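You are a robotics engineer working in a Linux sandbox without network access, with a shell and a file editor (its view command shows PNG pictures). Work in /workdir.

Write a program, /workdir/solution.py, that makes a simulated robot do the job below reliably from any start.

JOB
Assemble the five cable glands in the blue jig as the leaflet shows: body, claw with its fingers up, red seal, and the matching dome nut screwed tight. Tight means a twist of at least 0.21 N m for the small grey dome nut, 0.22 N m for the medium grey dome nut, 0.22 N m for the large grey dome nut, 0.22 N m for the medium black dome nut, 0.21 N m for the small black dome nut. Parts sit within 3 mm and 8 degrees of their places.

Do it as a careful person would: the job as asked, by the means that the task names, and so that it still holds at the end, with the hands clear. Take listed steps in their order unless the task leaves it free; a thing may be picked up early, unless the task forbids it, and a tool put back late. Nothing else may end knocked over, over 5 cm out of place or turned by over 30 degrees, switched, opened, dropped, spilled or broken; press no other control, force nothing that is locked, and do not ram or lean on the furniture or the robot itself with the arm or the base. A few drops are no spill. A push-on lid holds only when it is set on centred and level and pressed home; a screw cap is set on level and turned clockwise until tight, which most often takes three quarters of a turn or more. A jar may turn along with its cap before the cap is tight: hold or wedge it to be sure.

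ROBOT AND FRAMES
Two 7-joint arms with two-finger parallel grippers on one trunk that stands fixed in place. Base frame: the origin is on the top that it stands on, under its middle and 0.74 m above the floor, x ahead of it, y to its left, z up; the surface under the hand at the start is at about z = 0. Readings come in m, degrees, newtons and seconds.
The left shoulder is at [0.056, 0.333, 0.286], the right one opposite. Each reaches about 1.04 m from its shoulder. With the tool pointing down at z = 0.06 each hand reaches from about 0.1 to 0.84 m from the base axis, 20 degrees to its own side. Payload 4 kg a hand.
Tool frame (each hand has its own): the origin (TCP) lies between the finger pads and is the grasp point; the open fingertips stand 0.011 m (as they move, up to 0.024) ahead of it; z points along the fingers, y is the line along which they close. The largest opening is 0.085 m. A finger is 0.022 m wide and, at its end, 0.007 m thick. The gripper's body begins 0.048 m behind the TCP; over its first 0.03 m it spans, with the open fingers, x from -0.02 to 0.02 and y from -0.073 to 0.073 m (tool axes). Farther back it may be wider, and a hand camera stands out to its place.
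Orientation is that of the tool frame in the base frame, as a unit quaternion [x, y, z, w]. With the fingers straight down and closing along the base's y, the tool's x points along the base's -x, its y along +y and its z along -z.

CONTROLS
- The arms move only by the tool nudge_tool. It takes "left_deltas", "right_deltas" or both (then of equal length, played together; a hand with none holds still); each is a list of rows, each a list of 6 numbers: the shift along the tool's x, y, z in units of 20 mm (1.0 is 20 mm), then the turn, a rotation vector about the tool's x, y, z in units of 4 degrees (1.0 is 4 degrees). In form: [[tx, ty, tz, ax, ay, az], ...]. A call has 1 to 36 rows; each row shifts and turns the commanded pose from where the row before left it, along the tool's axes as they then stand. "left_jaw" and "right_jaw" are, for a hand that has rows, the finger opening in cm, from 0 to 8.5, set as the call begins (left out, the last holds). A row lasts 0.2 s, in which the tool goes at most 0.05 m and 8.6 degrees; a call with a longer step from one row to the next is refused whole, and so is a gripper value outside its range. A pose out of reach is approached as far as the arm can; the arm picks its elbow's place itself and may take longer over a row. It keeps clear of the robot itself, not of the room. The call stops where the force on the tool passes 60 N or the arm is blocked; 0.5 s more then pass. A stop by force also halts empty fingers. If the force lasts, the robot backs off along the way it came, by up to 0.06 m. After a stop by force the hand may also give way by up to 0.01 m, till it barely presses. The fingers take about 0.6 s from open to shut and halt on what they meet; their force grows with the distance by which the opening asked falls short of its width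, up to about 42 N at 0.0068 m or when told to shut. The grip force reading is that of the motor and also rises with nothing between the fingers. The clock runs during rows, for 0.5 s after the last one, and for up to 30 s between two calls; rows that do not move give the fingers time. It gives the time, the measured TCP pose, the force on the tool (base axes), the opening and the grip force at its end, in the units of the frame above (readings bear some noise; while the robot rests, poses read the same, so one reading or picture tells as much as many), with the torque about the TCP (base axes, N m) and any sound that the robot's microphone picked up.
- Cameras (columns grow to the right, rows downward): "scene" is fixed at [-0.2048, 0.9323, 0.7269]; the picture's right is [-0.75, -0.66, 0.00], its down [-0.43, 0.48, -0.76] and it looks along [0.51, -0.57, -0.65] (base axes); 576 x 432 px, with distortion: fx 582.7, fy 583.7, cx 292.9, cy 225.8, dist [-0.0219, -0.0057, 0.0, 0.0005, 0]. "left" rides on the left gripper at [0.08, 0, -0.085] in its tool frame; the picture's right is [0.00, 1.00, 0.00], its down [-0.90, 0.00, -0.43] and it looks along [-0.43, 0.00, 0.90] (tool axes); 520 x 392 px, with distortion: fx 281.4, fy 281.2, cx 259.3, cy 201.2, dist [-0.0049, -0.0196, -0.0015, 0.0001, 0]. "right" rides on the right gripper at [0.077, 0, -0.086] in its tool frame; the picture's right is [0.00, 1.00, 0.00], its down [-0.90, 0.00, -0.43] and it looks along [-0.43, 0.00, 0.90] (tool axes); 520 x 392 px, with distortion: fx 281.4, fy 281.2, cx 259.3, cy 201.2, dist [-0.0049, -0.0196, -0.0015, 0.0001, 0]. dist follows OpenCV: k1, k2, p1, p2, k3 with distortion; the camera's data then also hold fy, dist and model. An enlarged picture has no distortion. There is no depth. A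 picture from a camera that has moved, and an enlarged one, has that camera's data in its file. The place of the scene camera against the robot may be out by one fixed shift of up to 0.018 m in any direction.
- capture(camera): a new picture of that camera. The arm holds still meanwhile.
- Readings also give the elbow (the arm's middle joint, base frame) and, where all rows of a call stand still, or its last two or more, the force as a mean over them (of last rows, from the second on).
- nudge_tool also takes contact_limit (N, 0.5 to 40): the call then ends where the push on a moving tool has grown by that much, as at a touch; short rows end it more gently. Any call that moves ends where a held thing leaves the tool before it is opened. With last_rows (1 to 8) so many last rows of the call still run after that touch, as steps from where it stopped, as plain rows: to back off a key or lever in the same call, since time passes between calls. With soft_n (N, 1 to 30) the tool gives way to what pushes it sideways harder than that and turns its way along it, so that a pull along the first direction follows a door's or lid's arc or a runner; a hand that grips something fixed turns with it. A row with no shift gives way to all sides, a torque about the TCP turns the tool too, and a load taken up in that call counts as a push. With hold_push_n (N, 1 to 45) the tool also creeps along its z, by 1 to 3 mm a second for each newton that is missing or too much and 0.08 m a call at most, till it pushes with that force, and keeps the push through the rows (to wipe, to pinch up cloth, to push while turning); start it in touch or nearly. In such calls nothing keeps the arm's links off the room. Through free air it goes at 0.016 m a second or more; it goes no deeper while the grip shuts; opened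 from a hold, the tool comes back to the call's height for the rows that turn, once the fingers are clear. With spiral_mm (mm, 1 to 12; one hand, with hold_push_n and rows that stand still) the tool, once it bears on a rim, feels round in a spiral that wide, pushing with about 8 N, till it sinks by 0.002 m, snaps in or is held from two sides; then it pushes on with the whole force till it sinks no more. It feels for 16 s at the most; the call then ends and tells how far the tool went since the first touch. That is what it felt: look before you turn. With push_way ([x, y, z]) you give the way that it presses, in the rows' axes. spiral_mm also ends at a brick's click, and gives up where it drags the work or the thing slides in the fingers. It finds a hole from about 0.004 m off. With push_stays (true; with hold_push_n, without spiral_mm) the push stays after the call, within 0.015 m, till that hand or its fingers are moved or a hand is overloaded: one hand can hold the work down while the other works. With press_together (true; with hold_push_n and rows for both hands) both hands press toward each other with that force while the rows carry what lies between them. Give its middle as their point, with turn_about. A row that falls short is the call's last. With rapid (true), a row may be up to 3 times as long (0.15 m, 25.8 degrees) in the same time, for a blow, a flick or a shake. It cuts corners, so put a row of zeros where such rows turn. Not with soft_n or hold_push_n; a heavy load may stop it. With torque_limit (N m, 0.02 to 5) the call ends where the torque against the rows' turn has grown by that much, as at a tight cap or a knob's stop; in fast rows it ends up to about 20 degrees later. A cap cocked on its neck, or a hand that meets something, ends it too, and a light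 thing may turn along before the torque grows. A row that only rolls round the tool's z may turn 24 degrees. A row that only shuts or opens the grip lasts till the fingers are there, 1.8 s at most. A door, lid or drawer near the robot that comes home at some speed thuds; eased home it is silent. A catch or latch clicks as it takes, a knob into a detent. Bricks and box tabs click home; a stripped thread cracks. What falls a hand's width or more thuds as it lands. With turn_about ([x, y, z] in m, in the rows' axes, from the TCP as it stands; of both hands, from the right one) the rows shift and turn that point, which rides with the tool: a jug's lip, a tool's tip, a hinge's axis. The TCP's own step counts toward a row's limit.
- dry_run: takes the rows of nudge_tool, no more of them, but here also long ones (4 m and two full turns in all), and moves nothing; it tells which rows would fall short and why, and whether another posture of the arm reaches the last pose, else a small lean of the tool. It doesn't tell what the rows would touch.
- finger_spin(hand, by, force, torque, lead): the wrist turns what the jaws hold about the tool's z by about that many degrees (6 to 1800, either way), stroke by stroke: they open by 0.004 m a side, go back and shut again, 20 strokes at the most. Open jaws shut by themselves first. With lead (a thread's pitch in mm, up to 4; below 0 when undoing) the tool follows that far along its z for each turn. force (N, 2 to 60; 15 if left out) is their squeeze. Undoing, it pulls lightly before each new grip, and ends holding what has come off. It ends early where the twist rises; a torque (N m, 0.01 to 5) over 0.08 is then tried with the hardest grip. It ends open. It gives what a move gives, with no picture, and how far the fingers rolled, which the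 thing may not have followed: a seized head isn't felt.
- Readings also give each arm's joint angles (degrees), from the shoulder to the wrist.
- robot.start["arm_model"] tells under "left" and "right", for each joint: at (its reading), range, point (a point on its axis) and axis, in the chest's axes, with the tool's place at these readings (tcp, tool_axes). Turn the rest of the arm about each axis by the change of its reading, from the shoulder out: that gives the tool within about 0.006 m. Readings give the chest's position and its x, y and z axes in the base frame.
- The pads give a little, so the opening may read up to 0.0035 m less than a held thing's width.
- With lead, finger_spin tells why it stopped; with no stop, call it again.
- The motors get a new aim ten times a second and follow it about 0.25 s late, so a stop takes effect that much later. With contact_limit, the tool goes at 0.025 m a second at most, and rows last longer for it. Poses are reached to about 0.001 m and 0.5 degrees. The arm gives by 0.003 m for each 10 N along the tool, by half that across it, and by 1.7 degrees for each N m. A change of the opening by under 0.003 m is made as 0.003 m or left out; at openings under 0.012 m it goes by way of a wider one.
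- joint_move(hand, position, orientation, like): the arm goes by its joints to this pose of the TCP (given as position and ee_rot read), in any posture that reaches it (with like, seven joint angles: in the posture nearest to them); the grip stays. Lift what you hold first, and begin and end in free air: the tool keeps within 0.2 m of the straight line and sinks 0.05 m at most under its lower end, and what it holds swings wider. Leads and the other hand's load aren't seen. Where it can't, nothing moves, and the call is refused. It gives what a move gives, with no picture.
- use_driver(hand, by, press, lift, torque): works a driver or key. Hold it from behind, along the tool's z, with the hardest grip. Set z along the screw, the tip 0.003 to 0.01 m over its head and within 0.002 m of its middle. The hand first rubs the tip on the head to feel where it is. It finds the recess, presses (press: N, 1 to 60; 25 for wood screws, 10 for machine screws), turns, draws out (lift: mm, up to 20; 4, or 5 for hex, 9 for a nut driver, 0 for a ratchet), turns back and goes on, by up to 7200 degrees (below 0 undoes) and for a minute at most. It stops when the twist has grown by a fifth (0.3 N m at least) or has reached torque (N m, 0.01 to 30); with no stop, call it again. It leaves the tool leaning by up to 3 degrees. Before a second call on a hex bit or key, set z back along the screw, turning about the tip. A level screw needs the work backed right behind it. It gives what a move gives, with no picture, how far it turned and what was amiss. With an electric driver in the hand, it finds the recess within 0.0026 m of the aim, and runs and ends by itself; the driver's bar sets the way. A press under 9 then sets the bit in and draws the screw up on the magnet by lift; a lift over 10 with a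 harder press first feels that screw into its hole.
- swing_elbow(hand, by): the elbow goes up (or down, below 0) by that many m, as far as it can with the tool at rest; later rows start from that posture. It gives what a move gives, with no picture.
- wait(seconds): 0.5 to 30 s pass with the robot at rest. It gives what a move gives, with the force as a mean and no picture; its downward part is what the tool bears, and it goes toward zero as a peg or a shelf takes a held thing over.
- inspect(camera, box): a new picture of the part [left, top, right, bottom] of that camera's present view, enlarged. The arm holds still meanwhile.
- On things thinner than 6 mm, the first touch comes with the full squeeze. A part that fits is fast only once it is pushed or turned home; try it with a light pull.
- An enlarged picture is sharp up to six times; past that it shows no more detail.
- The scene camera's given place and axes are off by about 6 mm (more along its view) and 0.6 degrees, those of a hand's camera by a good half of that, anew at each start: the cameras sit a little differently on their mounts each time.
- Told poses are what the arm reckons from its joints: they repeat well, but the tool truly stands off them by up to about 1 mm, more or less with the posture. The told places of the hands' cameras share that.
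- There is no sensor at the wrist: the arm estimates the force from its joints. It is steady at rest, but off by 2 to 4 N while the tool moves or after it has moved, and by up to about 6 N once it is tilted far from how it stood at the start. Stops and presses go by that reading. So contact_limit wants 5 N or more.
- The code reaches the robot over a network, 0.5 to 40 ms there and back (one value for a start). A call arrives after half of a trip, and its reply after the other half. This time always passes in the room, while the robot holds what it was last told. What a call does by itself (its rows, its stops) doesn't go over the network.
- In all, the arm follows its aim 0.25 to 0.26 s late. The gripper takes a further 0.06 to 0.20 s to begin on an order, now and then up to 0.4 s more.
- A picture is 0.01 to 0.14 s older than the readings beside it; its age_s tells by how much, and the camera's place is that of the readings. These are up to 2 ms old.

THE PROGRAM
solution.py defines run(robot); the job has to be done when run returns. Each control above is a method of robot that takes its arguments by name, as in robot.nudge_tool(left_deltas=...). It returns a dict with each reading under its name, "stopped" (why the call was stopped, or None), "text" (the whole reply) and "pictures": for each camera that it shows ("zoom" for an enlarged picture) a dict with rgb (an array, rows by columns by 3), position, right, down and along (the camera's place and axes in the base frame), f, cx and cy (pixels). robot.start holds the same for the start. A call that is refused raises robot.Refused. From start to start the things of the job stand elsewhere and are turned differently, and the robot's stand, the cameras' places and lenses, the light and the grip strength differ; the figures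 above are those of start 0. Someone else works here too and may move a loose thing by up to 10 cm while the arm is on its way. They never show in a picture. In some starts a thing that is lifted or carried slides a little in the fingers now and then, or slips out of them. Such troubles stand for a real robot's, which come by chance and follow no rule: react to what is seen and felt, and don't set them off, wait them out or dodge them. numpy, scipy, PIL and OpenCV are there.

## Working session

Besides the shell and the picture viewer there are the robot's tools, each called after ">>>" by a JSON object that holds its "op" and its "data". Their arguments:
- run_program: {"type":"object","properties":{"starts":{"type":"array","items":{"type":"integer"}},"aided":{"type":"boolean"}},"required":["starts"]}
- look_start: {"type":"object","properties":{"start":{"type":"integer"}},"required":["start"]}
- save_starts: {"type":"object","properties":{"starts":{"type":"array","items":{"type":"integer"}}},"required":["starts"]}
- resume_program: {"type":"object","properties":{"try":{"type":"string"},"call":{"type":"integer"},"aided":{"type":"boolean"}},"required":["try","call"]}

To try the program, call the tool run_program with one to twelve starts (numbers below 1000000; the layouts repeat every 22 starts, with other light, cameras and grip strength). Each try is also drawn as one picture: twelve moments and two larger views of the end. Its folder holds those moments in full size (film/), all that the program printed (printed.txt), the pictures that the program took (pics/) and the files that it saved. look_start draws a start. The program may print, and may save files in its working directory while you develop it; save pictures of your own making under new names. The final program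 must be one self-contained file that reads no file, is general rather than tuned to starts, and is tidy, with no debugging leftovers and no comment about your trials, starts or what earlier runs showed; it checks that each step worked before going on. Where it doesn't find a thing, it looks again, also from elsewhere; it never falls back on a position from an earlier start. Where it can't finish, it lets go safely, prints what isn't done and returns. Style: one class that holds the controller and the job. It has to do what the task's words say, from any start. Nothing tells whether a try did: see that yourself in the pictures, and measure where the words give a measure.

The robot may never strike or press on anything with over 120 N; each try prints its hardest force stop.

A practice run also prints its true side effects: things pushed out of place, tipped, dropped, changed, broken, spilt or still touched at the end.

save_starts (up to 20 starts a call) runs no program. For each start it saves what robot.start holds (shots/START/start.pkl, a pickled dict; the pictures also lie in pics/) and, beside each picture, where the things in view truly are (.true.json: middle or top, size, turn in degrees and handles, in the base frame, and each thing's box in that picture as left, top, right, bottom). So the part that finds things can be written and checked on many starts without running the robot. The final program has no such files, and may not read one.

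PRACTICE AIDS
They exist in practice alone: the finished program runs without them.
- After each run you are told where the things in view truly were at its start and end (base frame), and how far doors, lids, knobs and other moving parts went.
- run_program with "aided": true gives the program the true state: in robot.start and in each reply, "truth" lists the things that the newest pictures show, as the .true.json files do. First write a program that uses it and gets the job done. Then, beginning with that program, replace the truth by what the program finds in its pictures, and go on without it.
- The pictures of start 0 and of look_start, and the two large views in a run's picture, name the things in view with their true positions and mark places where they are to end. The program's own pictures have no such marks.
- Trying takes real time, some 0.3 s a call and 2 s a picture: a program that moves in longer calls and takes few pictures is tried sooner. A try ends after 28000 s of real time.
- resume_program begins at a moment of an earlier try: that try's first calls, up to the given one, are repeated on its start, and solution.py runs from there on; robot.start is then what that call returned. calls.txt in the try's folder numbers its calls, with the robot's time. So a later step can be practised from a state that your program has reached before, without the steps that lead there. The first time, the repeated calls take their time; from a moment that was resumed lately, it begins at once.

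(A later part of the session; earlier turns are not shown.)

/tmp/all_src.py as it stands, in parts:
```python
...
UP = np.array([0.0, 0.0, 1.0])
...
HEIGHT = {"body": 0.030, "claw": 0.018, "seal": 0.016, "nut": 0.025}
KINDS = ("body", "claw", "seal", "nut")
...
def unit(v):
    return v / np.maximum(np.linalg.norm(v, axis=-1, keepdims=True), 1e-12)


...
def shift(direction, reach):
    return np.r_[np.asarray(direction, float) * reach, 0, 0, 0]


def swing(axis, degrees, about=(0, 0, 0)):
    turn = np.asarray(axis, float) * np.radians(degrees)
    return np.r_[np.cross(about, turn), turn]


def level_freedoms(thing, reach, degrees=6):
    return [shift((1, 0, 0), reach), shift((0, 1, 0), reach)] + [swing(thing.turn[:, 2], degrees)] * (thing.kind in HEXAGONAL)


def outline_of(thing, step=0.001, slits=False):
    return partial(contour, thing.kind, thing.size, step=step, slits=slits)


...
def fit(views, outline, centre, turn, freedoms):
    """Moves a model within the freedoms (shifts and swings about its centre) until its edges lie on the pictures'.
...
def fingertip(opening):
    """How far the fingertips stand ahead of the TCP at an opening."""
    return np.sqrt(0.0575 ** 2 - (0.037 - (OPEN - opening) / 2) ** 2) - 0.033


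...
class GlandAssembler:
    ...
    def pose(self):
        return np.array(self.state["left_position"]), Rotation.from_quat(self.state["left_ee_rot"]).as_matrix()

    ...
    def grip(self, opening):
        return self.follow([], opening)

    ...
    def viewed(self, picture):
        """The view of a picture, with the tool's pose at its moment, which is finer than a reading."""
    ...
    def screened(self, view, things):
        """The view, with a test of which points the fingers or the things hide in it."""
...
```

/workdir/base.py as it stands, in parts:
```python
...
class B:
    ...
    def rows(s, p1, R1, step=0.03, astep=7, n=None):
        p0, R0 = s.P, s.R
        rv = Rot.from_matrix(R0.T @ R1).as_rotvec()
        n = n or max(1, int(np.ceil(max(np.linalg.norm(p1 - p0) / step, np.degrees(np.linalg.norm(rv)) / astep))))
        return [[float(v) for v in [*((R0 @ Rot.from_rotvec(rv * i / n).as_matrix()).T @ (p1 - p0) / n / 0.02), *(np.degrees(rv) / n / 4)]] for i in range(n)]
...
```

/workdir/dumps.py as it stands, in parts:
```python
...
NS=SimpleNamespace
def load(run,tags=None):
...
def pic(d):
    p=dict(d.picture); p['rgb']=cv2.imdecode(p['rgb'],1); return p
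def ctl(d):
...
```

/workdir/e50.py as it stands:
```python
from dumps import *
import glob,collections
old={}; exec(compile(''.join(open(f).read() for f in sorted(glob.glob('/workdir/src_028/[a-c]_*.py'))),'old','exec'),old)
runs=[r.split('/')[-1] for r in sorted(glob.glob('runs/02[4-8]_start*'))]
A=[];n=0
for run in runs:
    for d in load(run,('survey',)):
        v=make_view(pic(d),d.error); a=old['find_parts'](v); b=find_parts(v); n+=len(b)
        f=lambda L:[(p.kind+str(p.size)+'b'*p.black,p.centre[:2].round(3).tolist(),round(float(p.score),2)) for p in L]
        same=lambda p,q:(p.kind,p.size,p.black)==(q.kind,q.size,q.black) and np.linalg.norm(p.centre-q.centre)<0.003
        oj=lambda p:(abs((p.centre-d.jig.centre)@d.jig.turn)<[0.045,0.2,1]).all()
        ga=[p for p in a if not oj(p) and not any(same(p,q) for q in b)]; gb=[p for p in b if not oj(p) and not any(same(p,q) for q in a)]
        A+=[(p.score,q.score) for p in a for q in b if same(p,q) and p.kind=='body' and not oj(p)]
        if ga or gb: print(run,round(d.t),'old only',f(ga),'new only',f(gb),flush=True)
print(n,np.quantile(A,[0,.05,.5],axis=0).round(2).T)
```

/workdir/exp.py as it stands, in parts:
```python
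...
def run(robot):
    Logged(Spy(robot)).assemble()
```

View /tmp/m.png

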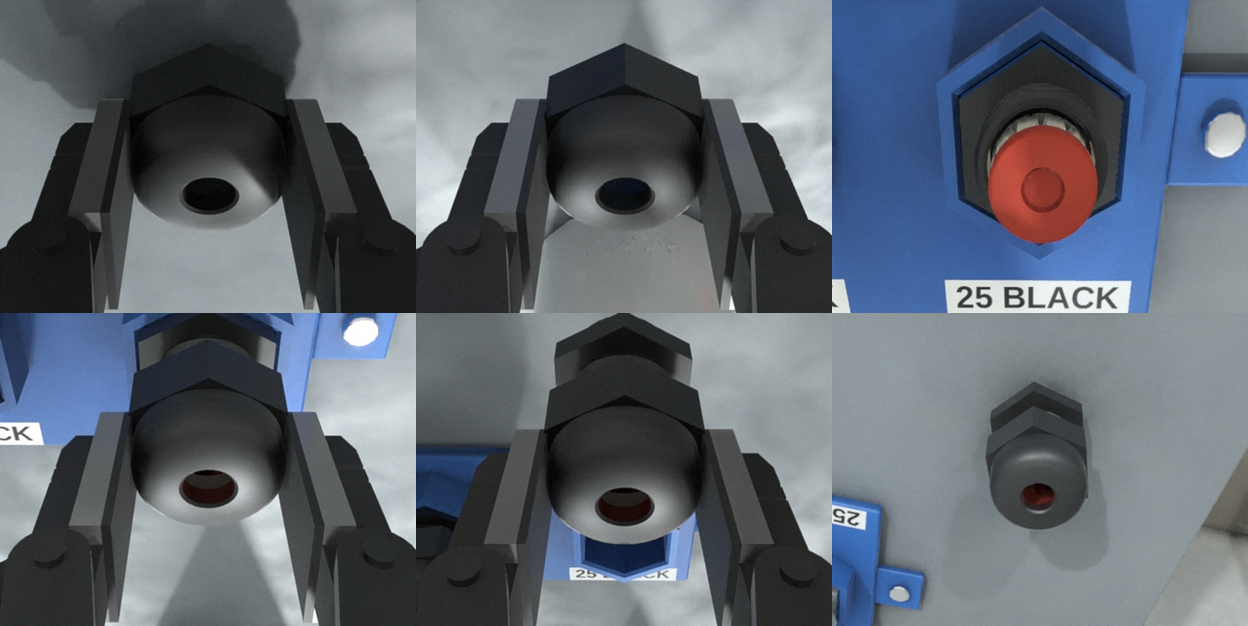

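```bash
cd /workdir && cat > e52.py <<'EOF'
from dumps import *
import re
from multiprocessing import Pool
def one(run):
    L=[l.split() for l in open(f'/workdir/runs/{run}/log.txt') if '  track ' in l]
    D=load(run,('track',)); out=[]
    for d,l in zip(D,L):
        if not (1.0<float(l[3]) and float(l[2])>0.3): continue
        g=ctl(d); p=NS(**d.part)
        others=[NS(kind=k,size=s,centre=c,turn=t) for k,s,c,t in d.others]
        v=g.screened(g.viewed(pic(d)),others); pos,turn=v.tool
        pitch=swing(turn[:,1],25,pos+turn[:,2]*(fingertip(p.width)-0.004)-p.centre)
        across,along=shift(turn[:,0],0.006),shift(turn[:,2],0.007); down=shift(-UP,0.009)
        roll=[swing(p.turn[:,2],25)]*(p.kind=='body'); near=np.array([across,along,pitch]+roll)*0.08
        T=lambda e:p.trace
        s=''
        for sw in (None,[down]+roll,[down,pitch]+roll,[across,along,pitch]):
            c,r=p.centre,p.turn
            s0=0
            if sw is not None: c,r,s0=fit([v],T,c,r,sw)
            c,r,sc=fit([v],T,c,r,near)
            e=(c-p.centre); s+=' | %.2f %.2f h%5.1f z%5.1f p%4.0f'%(s0,sc,e@unit(turn[:,0]*[1,1,0])*1000,e[2]*1000,Rotation.from_matrix(r@p.turn.T).as_rotvec(degrees=True)@turn[:,1])
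        out.append('%s %4.0f %s%d %s %s'%(run[-2:],d.t,p.kind,p.size,l[2],s))
    return out
with Pool(4) as P:
    for o in P.map(one,sys.argv[1:]):
        for l in o: print(l)
EOF
python3 e52.py $(cd runs; ls -d 028_* 031_* 030_* 029_start4[89] 029_start5[245689]) | cut -c1-175
```

```text
41  233 body0 0.63  | 0.00 0.43 h -0.4 z -0.2 p  -1 | 0.66 0.73 h  0.1 z  1.6 p  -1 | 0.72 0.73 h  0.1 z  1.5 p  -1 | 0.61 0.62 h -0.4 z  1.2 p  -1
46  903 nut1 0.76  | 0.00 0.23 h  0.0 z -0.5 p   1 | 0.75 0.76 h  0.5 z -5.6 p   1 | 0.75 0.76 h  0.5 z -5.6 p   1 | 0.76 0.76 h  0.5 z -5.6 p   1
47  193 body1 0.80  | 0.00 0.55 h  0.4 z  0.2 p   0 | 0.56 0.55 h  0.4 z  0.1 p   1 | 0.80 0.80 h  2.6 z  0.8 p   6 | 0.80 0.80 h  2.6 z  0.8 p   7
47  230 body1 0.67  | 0.00 0.53 h -0.1 z  0.3 p  -0 | 0.53 0.54 h -0.2 z  0.8 p  -0 | 0.67 0.67 h  2.2 z  0.9 p   6 | 0.66 0.66 h  3.1 z  0.3 p   8
48   91 body2 0.66  | 0.00 0.66 h  0.3 z  0.1 p  -0 | 0.65 0.68 h  0.2 z -0.0 p  -0 | 0.67 0.68 h  0.3 z  0.1 p  -0 | 0.62 0.66 h  0.4 z  0.2 p  -0
48   93 body2 0.69  | 0.00 0.69 h  0.0 z  0.0 p   0 | 0.69 0.69 h  0.0 z  0.0 p  -0 | 0.69 0.69 h  0.0 z  0.0 p  -0 | 0.66 0.69 h  0.1 z  0.0 p   0
48  120 body2 0.73  | 0.00 0.73 h  0.2 z  0.5 p  -1 | 0.62 0.78 h  0.2 z  0.5 p  -1 | 0.75 0.78 h  0.2 z  0.5 p  -1 | 0.71 0.73 h  0.3 z  0.6 p  -1
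48  121 body2 0.79  | 0.00 0.79 h  0.2 z  0.1 p   0 | 0.79 0.79 h  0.1 z  0.1 p   0 | 0.79 0.79 h  0.1 z  0.1 p   0 | 0.75 0.79 h  0.2 z  0.1 p   0
48  358 claw1 0.68  | 0.00 0.08 h  0.1 z  0.4 p  -0 | 0.50 0.68 h  0.9 z  3.0 p  -1 | 0.46 0.57 h  0.4 z  2.4 p  -0 | 0.68 0.68 h  1.3 z  3.3 p  -1
49  336 seal2 0.81  | 0.00 0.07 h -0.2 z -0.2 p  -0 | 0.81 0.81 h  0.0 z -4.6 p  -0 | 0.81 0.81 h  0.0 z -4.6 p  -0 | 0.81 0.81 h  0.1 z -4.5 p   0
52  323 claw1 0.80  | 0.00 0.80 h  0.8 z  0.0 p   4 | 0.46 0.63 h  0.5 z -0.2 p   3 | 0.82 0.81 h  1.2 z  0.4 p   5 | 0.81 0.81 h  1.2 z  0.4 p   5
54  156 body1 0.72  | 0.00 0.46 h -0.5 z  0.4 p  -1 | 0.42 0.42 h  0.1 z  0.9 p   0 | 0.72 0.72 h -2.0 z -0.1 p  -4 | 0.72 0.72 h -2.0 z -0.1 p  -4
54  190 body0 0.71  | 0.00 0.71 h -0.1 z  0.6 p  -0 | 0.71 0.71 h -0.1 z  0.7 p  -0 | 0.71 0.71 h -0.1 z  0.7 p  -0 | 0.68 0.71 h -0.1 z  0.7 p  -0
54  470 claw0 0.72  | 0.00 0.52 h  0.2 z  0.3 p   1 | 0.51 0.52 h  0.1 z  0.2 p   1 | 0.71 0.72 h  1.0 z  0.4 p   5 | 0.72 0.72 h  1.0 z  0.3 p   5
54  579 nut2 0.76  | 0.00 0.13 h  0.0 z  0.0 p  -0 | 0.72 0.76 h  0.4 z -2.9 p   1 | 0.76 0.76 h  0.4 z -2.9 p   1 | 0.76 0.76 h  0.4 z -2.9 p   1
55   93 body2 0.85  | 0.00 0.85 h  1.1 z  0.1 p   2 | 0.68 0.85 h  1.1 z  0.1 p   2 | 0.85 0.85 h  1.1 z  0.1 p   2 | 0.84 0.85 h  1.1 z  0.1 p   2
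59   89 body2 0.79  | 0.00 0.30 h  0.0 z -0.4 p   0 | 0.79 0.79 h -0.2 z -4.6 p  -0 | 0.79 0.79 h -0.2 z -4.6 p  -0 | 0.78 0.79 h -0.2 z -4.6 p  -0
59  496 seal1 0.82  | 0.00 0.05 h -0.0 z -0.2 p  -0 | 0.74 0.81 h  0.1 z -3.2 p   1 | 0.81 0.81 h  0.2 z -3.1 p   1 | 0.58 0.58 h  5.9 z  1.6 p  -4
51  168 body1 0.79  | 0.00 0.60 h  0.6 z -0.4 p   2 | 0.52 0.58 h  0.8 z -0.4 p   2 | 0.79 0.79 h  2.2 z  0.1 p   6 | 0.78 0.79 h  2.2 z  0.1 p   6
53  144 body0 0.74  | 0.00 0.09 h  0.0 z -0.2 p   0 | 0.79 0.79 h -0.1 z -8.6 p  -0 | 0.80 0.79 h -0.1 z -8.6 p  -0 | 0.72 0.74 h -0.2 z -8.7 p  -0
53  148 body0 0.69  | 0.00 0.69 h -0.1 z  0.0 p  -0 | 0.69 0.69 h -0.0 z  0.1 p  -0 | 0.69 0.69 h -0.0 z  0.1 p  -0 | 0.63 0.69 h -0.1 z -0.0 p  -0
60  165 body0 0.75  | 0.00 0.69 h -0.1 z  0.0 p  -1 | 0.71 0.75 h -0.1 z  0.1 p  -1 | 0.74 0.75 h -0.1 z  0.1 p  -1 | 0.67 0.70 h -0.0 z  0.1 p  -1
60  454 seal0 0.75  | 0.00 0.39 h  0.0 z -0.2 p   1 | 0.75 0.75 h -0.1 z -1.3 p   0 | 0.75 0.75 h -0.1 z -1.3 p   0 | 0.75 0.75 h -0.3 z -1.4 p   0
60  714 nut1 0.84  | 0.00 0.21 h  0.2 z  0.5 p  -0 | 0.81 0.84 h  0.7 z -3.0 p   1 | 0.80 0.84 h  0.7 z -3.0 p   1 | 0.84 0.84 h  0.8 z -3.0 p   1
60  739 nut1 0.79  | 0.00 0.79 h  0.5 z -0.3 p   2 | 0.62 0.79 h  0.4 z -0.4 p   2 | 0.80 0.79 h  0.4 z -0.3 p   2 | 0.79 0.79 h  0.5 z -0.3 p   2
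61  404 seal0 0.84  | 0.00 0.14 h  0.2 z -0.0 p   1 | 0.84 0.85 h -0.1 z -2.4 p   0 | 0.85 0.85 h -0.1 z -2.4 p   1 | 0.85 0.85 h -0.2 z -2.5 p   1
61  445 claw0 0.76  | 0.00 0.18 h  0.3 z -0.1 p   1 | 0.76 0.76 h  0.2 z  1.6 p  -0 | 0.75 0.76 h  0.2 z  1.6 p  -0 | 0.76 0.76 h  0.3 z  1.6 p  -0
61  454 claw0 0.70  | 0.00 0.55 h -0.6 z  0.1 p  -3 | 0.48 0.51 h -0.1 z -1.0 p   1 | 0.70 0.70 h -1.2 z  0.5 p  -5 | 0.70 0.70 h -1.0 z  0.7 p  -5
61  507 seal0 0.74  | 0.00 0.68 h  0.0 z  0.1 p  -0 | 0.67 0.68 h  0.0 z  0.1 p  -0 | 0.75 0.74 h  0.6 z  0.4 p   2 | 0.66 0.68 h -0.3 z -0.4 p   2
61 1012 nut0 0.79  | 0.00 0.18 h  0.3 z  0.2 p   0 | 0.54 0.59 h  0.9 z -4.9 p   0 | 0.55 0.58 h  0.8 z -5.1 p   1 | 0.79 0.79 h  1.8 z -3.3 p  -1
61 1103 nut0 0.34  | 0.00 0.10 h -0.0 z  0.4 p  -0 | 0.11 0.12 h  0.3 z  5.0 p   0 | 0.18 0.19 h  5.2 z  5.3 p  26 | 0.32 0.34 h  5.0 z  6.7 p  20
61 1107 nut0 0.33  | 0.00 0.09 h -0.1 z  0.2 p  -1 | 0.10 0.11 h  0.4 z  4.6 p   1 | 0.18 0.18 h  5.1 z  5.3 p  26 | 0.32 0.33 h  4.5 z  6.5 p  21
61 1307 nut0 0.33  | 0.00 0.20 h  0.3 z  0.2 p   1 | 0.20 0.20 h  0.3 z  0.2 p   1 | 0.20 0.20 h  1.1 z  0.4 p   6 | 0.33 0.33 h  2.9 z  6.1 p -10
61 1311 nut0 0.31  | 0.00 0.19 h  0.4 z  0.3 p   1 | 0.18 0.19 h  0.4 z  0.3 p   1 | 0.17 0.17 h  2.9 z  0.7 p  14 | 0.31 0.31 h  3.1 z  6.2 p -10
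61 1382 nut0 0.67  | 0.00 0.15 h  0.4 z  0.3 p  -0 | 0.37 0.45 h -1.0 z  2.1 p   1 | 0.56 0.57 h  0.5 z -2.7 p  20 | 0.69 0.69 h  0.3 z -2.0 p  17
62  532 claw0 0.42  | 0.00 -0.10 h  0.0 z -0.0 p   0 | 0.25 0.26 h -0.1 z -7.7 p  -0 | 0.35 0.39 h -5.1 z -8.3 p -20 | 0.42 0.42 h -1.3 z -3.3 p -25
62  814 nut1 0.75  | 0.00 0.39 h  0.1 z -0.6 p  -0 | 0.75 0.75 h -0.2 z -2.7 p  -0 | 0.75 0.75 h -0.2 z -2.7 p  -0 | 0.75 0.75 h -0.2 z -2.7 p  -0
63  540 nut2 0.74  | 0.00 0.11 h -0.1 z -0.4 p   0 | 0.74 0.74 h  0.1 z -6.5 p   0 | 0.74 0.74 h  0.1 z -6.5 p   0 | 0.74 0.74 h  0.1 z -6.5 p   0
63  794 nut1 0.81  | 0.00 0.19 h -0.1 z  0.1 p  -1 | 0.81 0.81 h -0.1 z -4.3 p  -0 | 0.81 0.81 h -0.1 z -4.3 p  -0 | 0.81 0.81 h -0.1 z -4.3 p  -0
63  815 nut1 0.85  | 0.00 0.16 h -0.1 z -0.1 p   0 | 0.84 0.85 h -0.1 z -4.8 p   0 | 0.85 0.85 h -0.1 z -4.8 p   0 | 0.85 0.85 h -0.2 z -4.8 p   0
64  118 body1 0.81  | 0.00 0.60 h  0.1 z -0.2 p   0 | 0.60 0.61 h -0.0 z -0.3 p   0 | 0.81 0.81 h  1.2 z  0.1 p   3 | 0.81 0.81 h  1.2 z  0.1 p   3
65  132 body1 0.80  | 0.00 0.53 h -0.1 z  0.1 p  -1 | 0.46 0.50 h -0.0 z  0.1 p  -1 | 0.80 0.80 h -2.5 z  0.1 p  -6 | 0.80 0.80 h -2.5 z  0.1 p  -6
67  161 body1 0.81  | 0.00 0.81 h -0.8 z  0.4 p  -2 | 0.60 0.81 h -0.8 z  0.3 p  -2 | 0.82 0.81 h -1.6 z  0.0 p  -3 | 0.81 0.81 h -1.6 z  0.0 p  -3
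68  138 body1 0.83  | 0.00 0.34 h -0.2 z -0.1 p  -0 | 0.82 0.86 h -0.3 z  2.0 p   0 | 0.84 0.86 h -0.2 z  2.0 p   0 | 0.85 0.86 h -0.3 z  2.0 p   0
69  676 nut1 0.84  | 0.00 0.21 h  0.2 z  0.2 p  -0 | 0.73 0.84 h  1.1 z -3.6 p   2 | 0.80 0.84 h  1.1 z -3.6 p   2 | 0.84 0.84 h  1.1 z -3.6 p   2
69  699 nut1 0.89  | 0.00 0.19 h  0.0 z  0.4 p  -0 | 0.86 0.89 h  0.5 z -3.0 p   0 | 0.87 0.89 h  0.5 z -3.0 p   0 | 0.89 0.89 h  0.5 z -3.0 p   0
69  721 nut1 0.86  | 0.00 0.19 h  0.4 z  0.3 p   0 | 0.54 0.66 h  1.5 z -4.4 p   1 | 0.53 0.62 h  1.2 z -4.6 p   1 | 0.86 0.86 h  3.1 z -3.4 p   2
70  131 body1 0.80  | 0.00 0.61 h  0.0 z -0.0 p  -0 | 0.60 0.61 h -0.1 z -0.1 p  -0 | 0.80 0.80 h -2.1 z  0.2 p  -5 | 0.80 0.80 h -2.1 z  0.2 p  -5
70  153 body0 0.76  | 0.00 0.76 h -0.5 z  0.1 p   0 | 0.72 0.77 h -0.4 z  0.2 p   0 | 0.72 0.76 h -0.4 z  0.2 p   0 | 0.76 0.76 h -1.0 z -0.3 p  -0
71  106 body1 0.76  | 0.00 0.57 h  0.5 z  0.0 p   1 | 0.54 0.58 h  0.5 z -0.0 p   1 | 0.76 0.76 h  2.4 z  0.3 p   7 | 0.76 0.76 h  2.4 z  0.3 p   7
```

```bash
cd /workdir && for a in 64:118 65:132 67:161 70:131 71:106; do s=${a%:*}; t=${a#*:}; echo == $s; awk -v t=$t '$1>=t-12 && $1<=t+3' runs/031_start$s/log.txt | sed 's/np.float64//g' | cut -c1-125 | grep -v -E "look|carry"; done
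```

```text
== 64
106   hover 0.79 [-0.249, 0.482] off [-0.047, -0.082, 0.165]
109   lower left -0.5 [0.044, -0.089] [-1.4, -0.2, -0.8] None
110   grip -1.0 17.9 0.67 [-0.237, -0.654]
114   track 0.78 0.2 off [-0.26, 0.11, 0.92]
114   aside 6
114   refine pocket 0.93 [-0.025, -0.07] off [0.04, 0.13, 1.04]
118   lower left 2.2 [0.064, -0.671] [0.9, -1.1, 1.7] stopped in row 5 (left hand): the force on the tool changed by as much 
118   track 0.81 1.6 off [-0.059, 0.248, -0.131] [1.23, 0.0, -0.12] [-0.02, 3.18, 0.56] w -1.0
120   seated body 1 0.80 [-0.207, -0.364] tilt 0.2 0.81
120 STEP body 1 False True
== 65
122   lower left -0.2 [-0.307, -0.325] [0.4, -0.7, 0.6] None
123   grip -1.0 24.8 0.69 [-1.8, -0.13]
128   track 0.86 0.2 off [-0.324, -0.409, -0.137]
128   aside 15
128   refine pocket 0.74 [-0.36, -0.133] off [-0.394, -0.411, -0.065]
132   lower left 2.2 [0.96, 0.34] [2.5, 0.5, 6.1] None
132   track 0.80 2.9 off [0.76, -0.36, -2.54] [-2.46, -0.0, 0.4] [0.04, -5.56, 0.17] w -1.0
135   seated body 1 0.69 [0.453, -0.432] tilt 0.2 0.70
135 STEP body 1 True True
== 67
150   hover 0.73 [-0.049, 0.088] off [-0.112, 0.026, 0.522]
153   lower left 0.3 [-0.399, -0.431] [-0.8, 1.0, 0.0] None
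154   grip -1.0 19.0 0.73 [-0.827, -0.329]
158   track 0.89 0.2 off [-1.22, -0.0, -0.07]
158   aside 20
158   refine pocket 0.77 [-0.172, 0.169] off [-0.888, -0.071, -0.177]
161   lower left 1.5 [0.575, -0.394] [2.8, 0.0, 2.3] None
161   track 0.81 1.4 off [0.05, 0.37, -1.64] [-0.81, 0.0, -0.198] [-0.04, -2.38, -0.19] w -1.0
163   seated body 1 0.77 [-0.606, 0.232] tilt 0.3 0.77
163 STEP body 1 True True
== 70
120   hover 0.72 [-0.93, -0.17] off [-0.534, -0.498, 0.056]
123   lower left 0.3 [0.029, 0.139] [-0.6, -0.9, -0.6] None
124   grip -1.0 18.1 0.75 [-1.3, -0.38]
128   track 0.91 0.2 off [-0.431, -0.153, 0.161]
128   aside 20
128   refine pocket 0.81 [0.13, 0.077] off [-0.503, -0.202, 0.323]
131   lower left 1.0 [1.1, 0.15] [1.8, -0.6, 4.9] None
131   track 0.80 2.5 off [0.72, 0.12, -1.47] [-2.08, -0.0, 0.21] [0.18, -4.76, 0.73] w -1.0
134   seated body 1 0.77 [-0.689, 0.318] tilt 0.6 0.77
134 STEP body 1 True True
== 71
94   hover 0.72 [0.225, -0.241] off [-0.046, -0.211, 0.372]
98   lower left -0.5 [-0.267, -0.493] [-0.5, -0.4, -0.6] None
99   grip -0.6 18.7 0.57 [0.897, -0.415]
102   track 0.76 0.2 off [-0.367, 0.02, 0.683]
102   aside 6
102   refine pocket 0.78 [0.159, -0.232] off [-0.075, 0.058, 0.83]
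106   lower left 1.6 [-0.58, -1.22] [-1.9, -2.4, 6.3] None
106   track 0.76 3.3 off [-1.13, -0.12, -1.58] [2.43, -0.0, -0.31] [-0.01, 6.54, 0.21] w -0.6
109   seated body 1 0.74 [0.33, 0.258] tilt 0.1 0.74
109 STEP body 1 False True
```

```bash
cd /workdir && cat > e53.py <<'EOF'
from dumps import *
D=load('030_start50',('grip','track','refine'))
d=[d for d in D if d.tag=='grip'][0]
print(str(d.truth)[:900])
EOF
python3 e53.py; ls e4*.py e50.py | while read f; do echo "$f: $(head -c 0 $f)$(sed -n 2,3p $f | tr '\n' ' ' | cut -c1-150)"; done
```

```text
[{'name': 'small grey gland body', 'centre': [0.397, 0.556, 0.015], 'size': [0.033, 0.038, 0.03], 'yaw': -28.0, 'tilt': 0, 'foot_top_z': [0.0, 0.03]}, {'name': 'small seal', 'centre': [0.209, 0.253, 0.008], 'size': [0.02, 0.02, 0.016], 'yaw': -178.0, 'tilt': 0, 'foot_top_z': [0.0, 0.016]}, {'name': 'medium grey gland body', 'centre': [0.311, 0.687, 0.015], 'size': [0.042, 0.048, 0.03], 'yaw': 109.0, 'tilt': 0, 'foot_top_z': [0.0, 0.03]}, {'name': 'medium claw', 'centre': [0.107, 0.198, 0.009], 'size': [0.029, 0.029, 0.018], 'yaw': -115.0, 'tilt': 0, 'foot_top_z': [0.0, 0.018]}, {'name': 'medium seal', 'centre': [0.152, 0.392, 0.008], 'size': [0.029, 0.029, 0.016], 'yaw': -59.0, 'tilt': 0, 'foot_top_z': [0.0, 0.016]}, {'name': 'large grey gland body', 'centre': [0.402, 0.242, 0.015], 'size': [0.052, 0.06, 0.03], 'yaw': -157.0, 'tilt': 0, 'foot_top_z': [0.0, 0.03]}, {'name': 'large claw', 
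e4.py: import pickle data=pickle.load(open('/tmp/close.pkl','rb')) 
e40.py: run=sys.argv[1]; D=load(run,('close','examine')); ims=[] for t in sys.argv[2:]: 
e41.py: import time,collections # single-view benchmark of the stray search against truth 
e42.py: C=pickle.load(open('/tmp/cases.pkl','rb')); ims=[] for a in sys.argv[1:]: 
e43.py: C=pickle.load(open('/tmp/cases.pkl','rb')); R={} for l in open('/tmp/r1.txt'): 
e44.py: import collections old={}; exec(compile(''.join(open(f).read() for f in sorted(glob.glob('/workdir/src_028/[a-c]_*.py'))),'old','exec'),old) 
e45.py: C=pickle.load(open('/tmp/cases.pkl','rb')) d=min((d for d in C if d.run=='026_start26'),key=lambda d:abs(d.t-1072)); g=ctl(d); p=NS(**d.part); v=g.une
e46.py: import glob rows=[] 
e47.py: R=sum((pickle.load(open(f'/tmp/e46_{i}.pkl','rb')) for i in (0,1)),[]) print(len(R),sum(r['true'] for r in R)) 
e48.py: import glob,copy runs=[r.split('/')[-1] for r in sorted(glob.glob('runs/02[78]_start*'))][int(sys.argv[1])::2] 
e49.py: import glob runs=[r.split('/')[-1] for r in sorted(glob.glob('runs/028_start*'))] 
e50.py: import glob,collections old={}; exec(compile(''.join(open(f).read() for f in sorted(glob.glob('/workdir/src_028/[a-c]_*.py'))),'old','exec'),old) 
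```

```bash
cd /workdir && cat > e54.py <<'EOF'
from dumps import *
import re,glob,ast
from multiprocessing import Pool
NAME={'body':'body','claw':'claw','seal':'seal','nut':'nut'}
def tr(truth,p):
    c=p.centre+HEIGHT[p.kind]/2*p.turn[:,2]
    T=[t for t in truth or [] if p.kind in t['name'] and np.linalg.norm(np.array(t['centre'])-c)<0.005]
    return (np.array(T[0]['centre']),c) if len(T)==1 else (None,c)
def one(run):
    D=load(run,('grip','track','refine')); rows=[]; grip=None; top=None
    for i,d in enumerate(D):
        if d.tag=='refine' and not d.held: top=d
        if d.tag=='grip': grip=d; gtop=top
        if d.tag=='refine' and d.held and D[i-1].tag=='track' and i+1<len(D) and D[i+1].tag=='track':
            g=ctl(d); sup=NS(**d.part); h=NS(**d.held)
            if h.slid>0: continue
            v=g.viewed(pic(d)); pk=min(g.pockets,key=lambda k:np.linalg.norm((k.centre-sup.centre)[:2]))
            v=g.screened(v,[t for t in [pk,h]+pk.stack if t.kind!=sup.kind])
            c,r,s=fit([v],outline_of(sup),sup.centre,sup.turn,level_freedoms(sup,0.002))
            pos,turn=v.tool; sup.centre=c
            th,ch=tr(D[i-1].truth,h)
            if th is None: continue
            if sup.kind=='pocket':
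                ts=None
                for e in D[i+2:]:
                    b=[t for t in e.truth or [] if 'body' in t['name'] and np.linalg.norm(np.array(t['centre'])-c-0.021*UP)<0.004]
                    if b: ts=np.array(b[0]['centre']); break
            else: ts=tr(d.truth,sup)[0] if tr(d.truth,sup)[0] is not None else tr(D[i-1].truth,sup)[0]
            if ts is None: continue
            ex=unit(turn[:,0]*[1,1,0]); ey=turn[:,1]
            e=(th-ts)-(ch-c)
            gp=NS(**grip.part); gt=ctl(grip).pose()[1]; go=(grip.fitted[0]-gp.centre)@gt[:,0]
            t1,c1=tr(grip.truth,gp); t0=tr(gtop.truth,NS(**gtop.part))[0]
            mv=(t1-t0)@unit(gt[:,0]*[1,1,0]) if t1 is not None and t0 is not None else np.nan
            rows.append((KINDS.index(h.kind),h.size,go*1e3,e@ex*1e3,e@ey*1e3,mv*1e3,(th-ch)[2]*1e3))
    return rows
runs=[r.split('/')[-1] for r in sorted(glob.glob('runs/0[23][890]_start*')) if r.split('/')[-1] not in('029_start51','029_start53','029_start50','029_start57') and r[5:8]!='020']
with Pool(4) as P: R=np.array(sum(P.map(one,runs),[]))
np.save('/tmp/e54.npy',R)
for k in range(4):
    X=R[R[:,0]==k]; a=np.polyfit(X[:,2],X[:,3],1); m=np.isfinite(X[:,5]); b=np.polyfit(X[m,2],X[m,5],1)
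    print(KINDS[k],len(X),'grip off mean %.2f sd %.2f'%(X[:,2].mean(),X[:,2].std()),'ex mean %.2f sd %.2f'%(X[:,3].mean(),X[:,3].std()),'ey %.2f sd %.2f'%(X[:,4].mean(),X[:,4].std()),'slope %.2f resid %.2f'%(a[0],(X[:,3]-np.polyval(a,X[:,2])).std()),'moved sd %.2f slope %.2f'%(X[m,5].std(),b[0]),'ez %.2f sd %.2f'%(X[:,6].mean(),X[:,6].std()))
EOF
python3 e54.py
cat > e55.py <<'EOF'
import re,glob,ast,numpy as np
R=[]
for f in glob.glob('/workdir/runs/03*/log.txt'):
    L=open(f).read().split('\n')
    for a,b,c in zip(L,L[1:],L[2:]):
        if '  refine' in a and 'off' in a and '  lower' in b and b.endswith('None') and '  track' in c and 'left 0.' in b.replace('-','') and float(c.split()[3])<0.6:
            o1=ast.literal_eval(a.split('off ')[1]); o2=ast.literal_eval(re.search(r'off (\[.*?\])',c).group(1)); R.append(o1+o2)
R=np.array(R); print(len(R),R.mean(0).round(2),R.std(0).round(2),[np.polyfit(R[:,i],R[:,3+i],1)[0].round(2) for i in range(3)],np.abs(R).max(0))
EOF
python3 e55.py
```

```text
body 99 grip off mean -0.25 sd 0.36 ex mean -0.03 sd 0.47 ey 0.04 sd 0.35 slope 0.74 resid 0.38 moved sd 0.40 slope 0.17 ez 0.07 sd 0.38
claw 100 grip off mean -0.80 sd 0.54 ex mean 0.01 sd 0.58 ey 0.08 sd 0.41 slope 0.69 resid 0.44 moved sd 0.41 slope 0.33 ez 0.04 sd 0.36
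seal 96 grip off mean -1.03 sd 0.63 ex mean -0.27 sd 0.56 ey 0.13 sd 0.44 slope 0.32 resid 0.52 moved sd 0.42 slope 0.11 ez 0.26 sd 0.37
nut 28 grip off mean -0.30 sd 0.35 ex mean -0.02 sd 0.40 ey 0.00 sd 0.42 slope 0.34 resid 0.38 moved sd 0.42 slope 0.21 ez -0.19 sd 0.36
274 [-0.29 -0.    0.16 -0.08 -0.02  0.21] [0.4  0.37 0.49 0.35 0.29 0.47] [np.float64(0.22), np.float64(0.24), np.float64(0.68)] [1.33 1.28 1.22 1.07 0.92 1.19]
```

```bash
cd /workdir && cat > e56.py <<'EOF'
import numpy as np
R=np.load('/tmp/e54.npy')
for k,n in enumerate(('body','claw','seal','nut')):
    X=R[R[:,0]==k]
    print(n,[ (int(s),round(float(o),1),round(float(e),1)) for _,s,o,e,*_ in X[np.abs(X[:,3])>0.9]])
    for s in range(3):
        Y=X[X[:,1]==s]
        if len(Y)>3: print('   ',s,len(Y),'off %.2f sd %.2f ex %.2f sd %.2f slope %.2f'%(Y[:,2].mean(),Y[:,2].std(),Y[:,3].mean(),Y[:,3].std(),np.polyfit(Y[:,2],Y[:,3],1)[0]))
    for w,b in ((0,0),(0.5,0),(0.5,-0.3),(0.5,-0.5),(0.5,-0.8),(0.7,-0.3),(0.7,-0.8)):
        r=X[:,3]-w*(X[:,2]-b); print('  w%.1f b%.1f rms %.2f max %.1f'%(w,b,np.sqrt((r**2).mean()),np.abs(r).max()),end=';')
    print()
EOF
python3 e56.py
```

```text
body [(1, -0.3, 0.9), (2, -1.1, -1.1), (1, 0.4, 1.0), (2, 0.8, 1.1)]
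    0 38 off -0.32 sd 0.30 ex -0.09 sd 0.43 slope 0.85
    1 41 off -0.23 sd 0.33 ex -0.00 sd 0.45 slope 0.54
    2 20 off -0.16 sd 0.48 ex 0.05 sd 0.53 slope 0.84
  w0.0 b0.0 rms 0.47 max 1.1;  w0.5 b0.0 rms 0.40 max 1.1;  w0.5 b-0.3 rms 0.40 max 0.9;  w0.5 b-0.5 rms 0.42 max 1.0;  w0.5 b-0.8 rms 0.49 max 1.2;  w0.7 b-0.3 rms 0.39 max 1.0;  w0.7 b-0.8 rms 0.56 max 1.3;
claw [(0, -0.9, -1.0), (1, -0.0, 1.0), (1, 0.6, 2.0), (1, -1.1, -1.1), (2, -2.7, -0.9), (1, -1.1, 1.1), (0, -0.2, 1.4), (2, -2.7, -1.5), (1, -1.5, -1.3), (1, -0.2, 1.1)]
    0 40 off -0.83 sd 0.40 ex -0.07 sd 0.55 slope 0.81
    1 40 off -0.66 sd 0.55 ex 0.11 sd 0.60 slope 0.76
    2 20 off -1.00 sd 0.68 ex -0.03 sd 0.56 slope 0.56
  w0.0 b0.0 rms 0.58 max 2.0;  w0.5 b0.0 rms 0.61 max 1.7;  w0.5 b-0.3 rms 0.52 max 1.5;  w0.5 b-0.5 rms 0.48 max 1.4;  w0.5 b-0.8 rms 0.45 max 1.3;  w0.7 b-0.3 rms 0.57 max 1.6;  w0.7 b-0.8 rms 0.44 max 1.3;
seal [(0, -1.1, -1.0), (1, -2.0, -1.2), (1, -1.2, -1.1), (1, -1.0, -1.1), (1, -1.6, -0.9), (1, -1.9, -1.2), (0, -1.1, -0.9), (2, -1.5, -1.5), (1, -2.3, -1.1), (1, -1.8, -1.2), (1, -1.4, -1.0), (2, -1.0, -1.0), (1, -1.4, -1.3), (2, -1.1, -1.0), (1, -1.2, -0.9), (1, -1.0, -0.9), (0, -1.0, 1.1), (0, -0.8, -0.9)]
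    0 37 off -1.18 sd 0.62 ex -0.15 sd 0.52 slope 0.20
    1 40 off -0.96 sd 0.61 ex -0.39 sd 0.58 slope 0.47
    2 19 off -0.88 sd 0.61 ex -0.24 sd 0.52 slope 0.44
  w0.0 b0.0 rms 0.62 max 1.5;  w0.5 b0.0 rms 0.59 max 1.6;  w0.5 b-0.3 rms 0.54 max 1.5;  w0.5 b-0.5 rms 0.53 max 1.4;  w0.5 b-0.8 rms 0.56 max 1.2;  w0.7 b-0.3 rms 0.62 max 1.8;  w0.7 b-0.8 rms 0.58 max 1.4;
nut []
    0 20 off -0.34 sd 0.37 ex -0.11 sd 0.42 slope 0.30
    1 7 off -0.16 sd 0.27 ex 0.20 sd 0.22 slope 0.22
  w0.0 b0.0 rms 0.40 max 0.8;  w0.5 b0.0 rms 0.41 max 0.9;  w0.5 b-0.3 rms 0.39 max 0.8;  w0.5 b-0.5 rms 0.41 max 0.9;  w0.5 b-0.8 rms 0.48 max 1.0;  w0.7 b-0.3 rms 0.41 max 0.9;  w0.7 b-0.8 rms 0.55 max 1.1;
```

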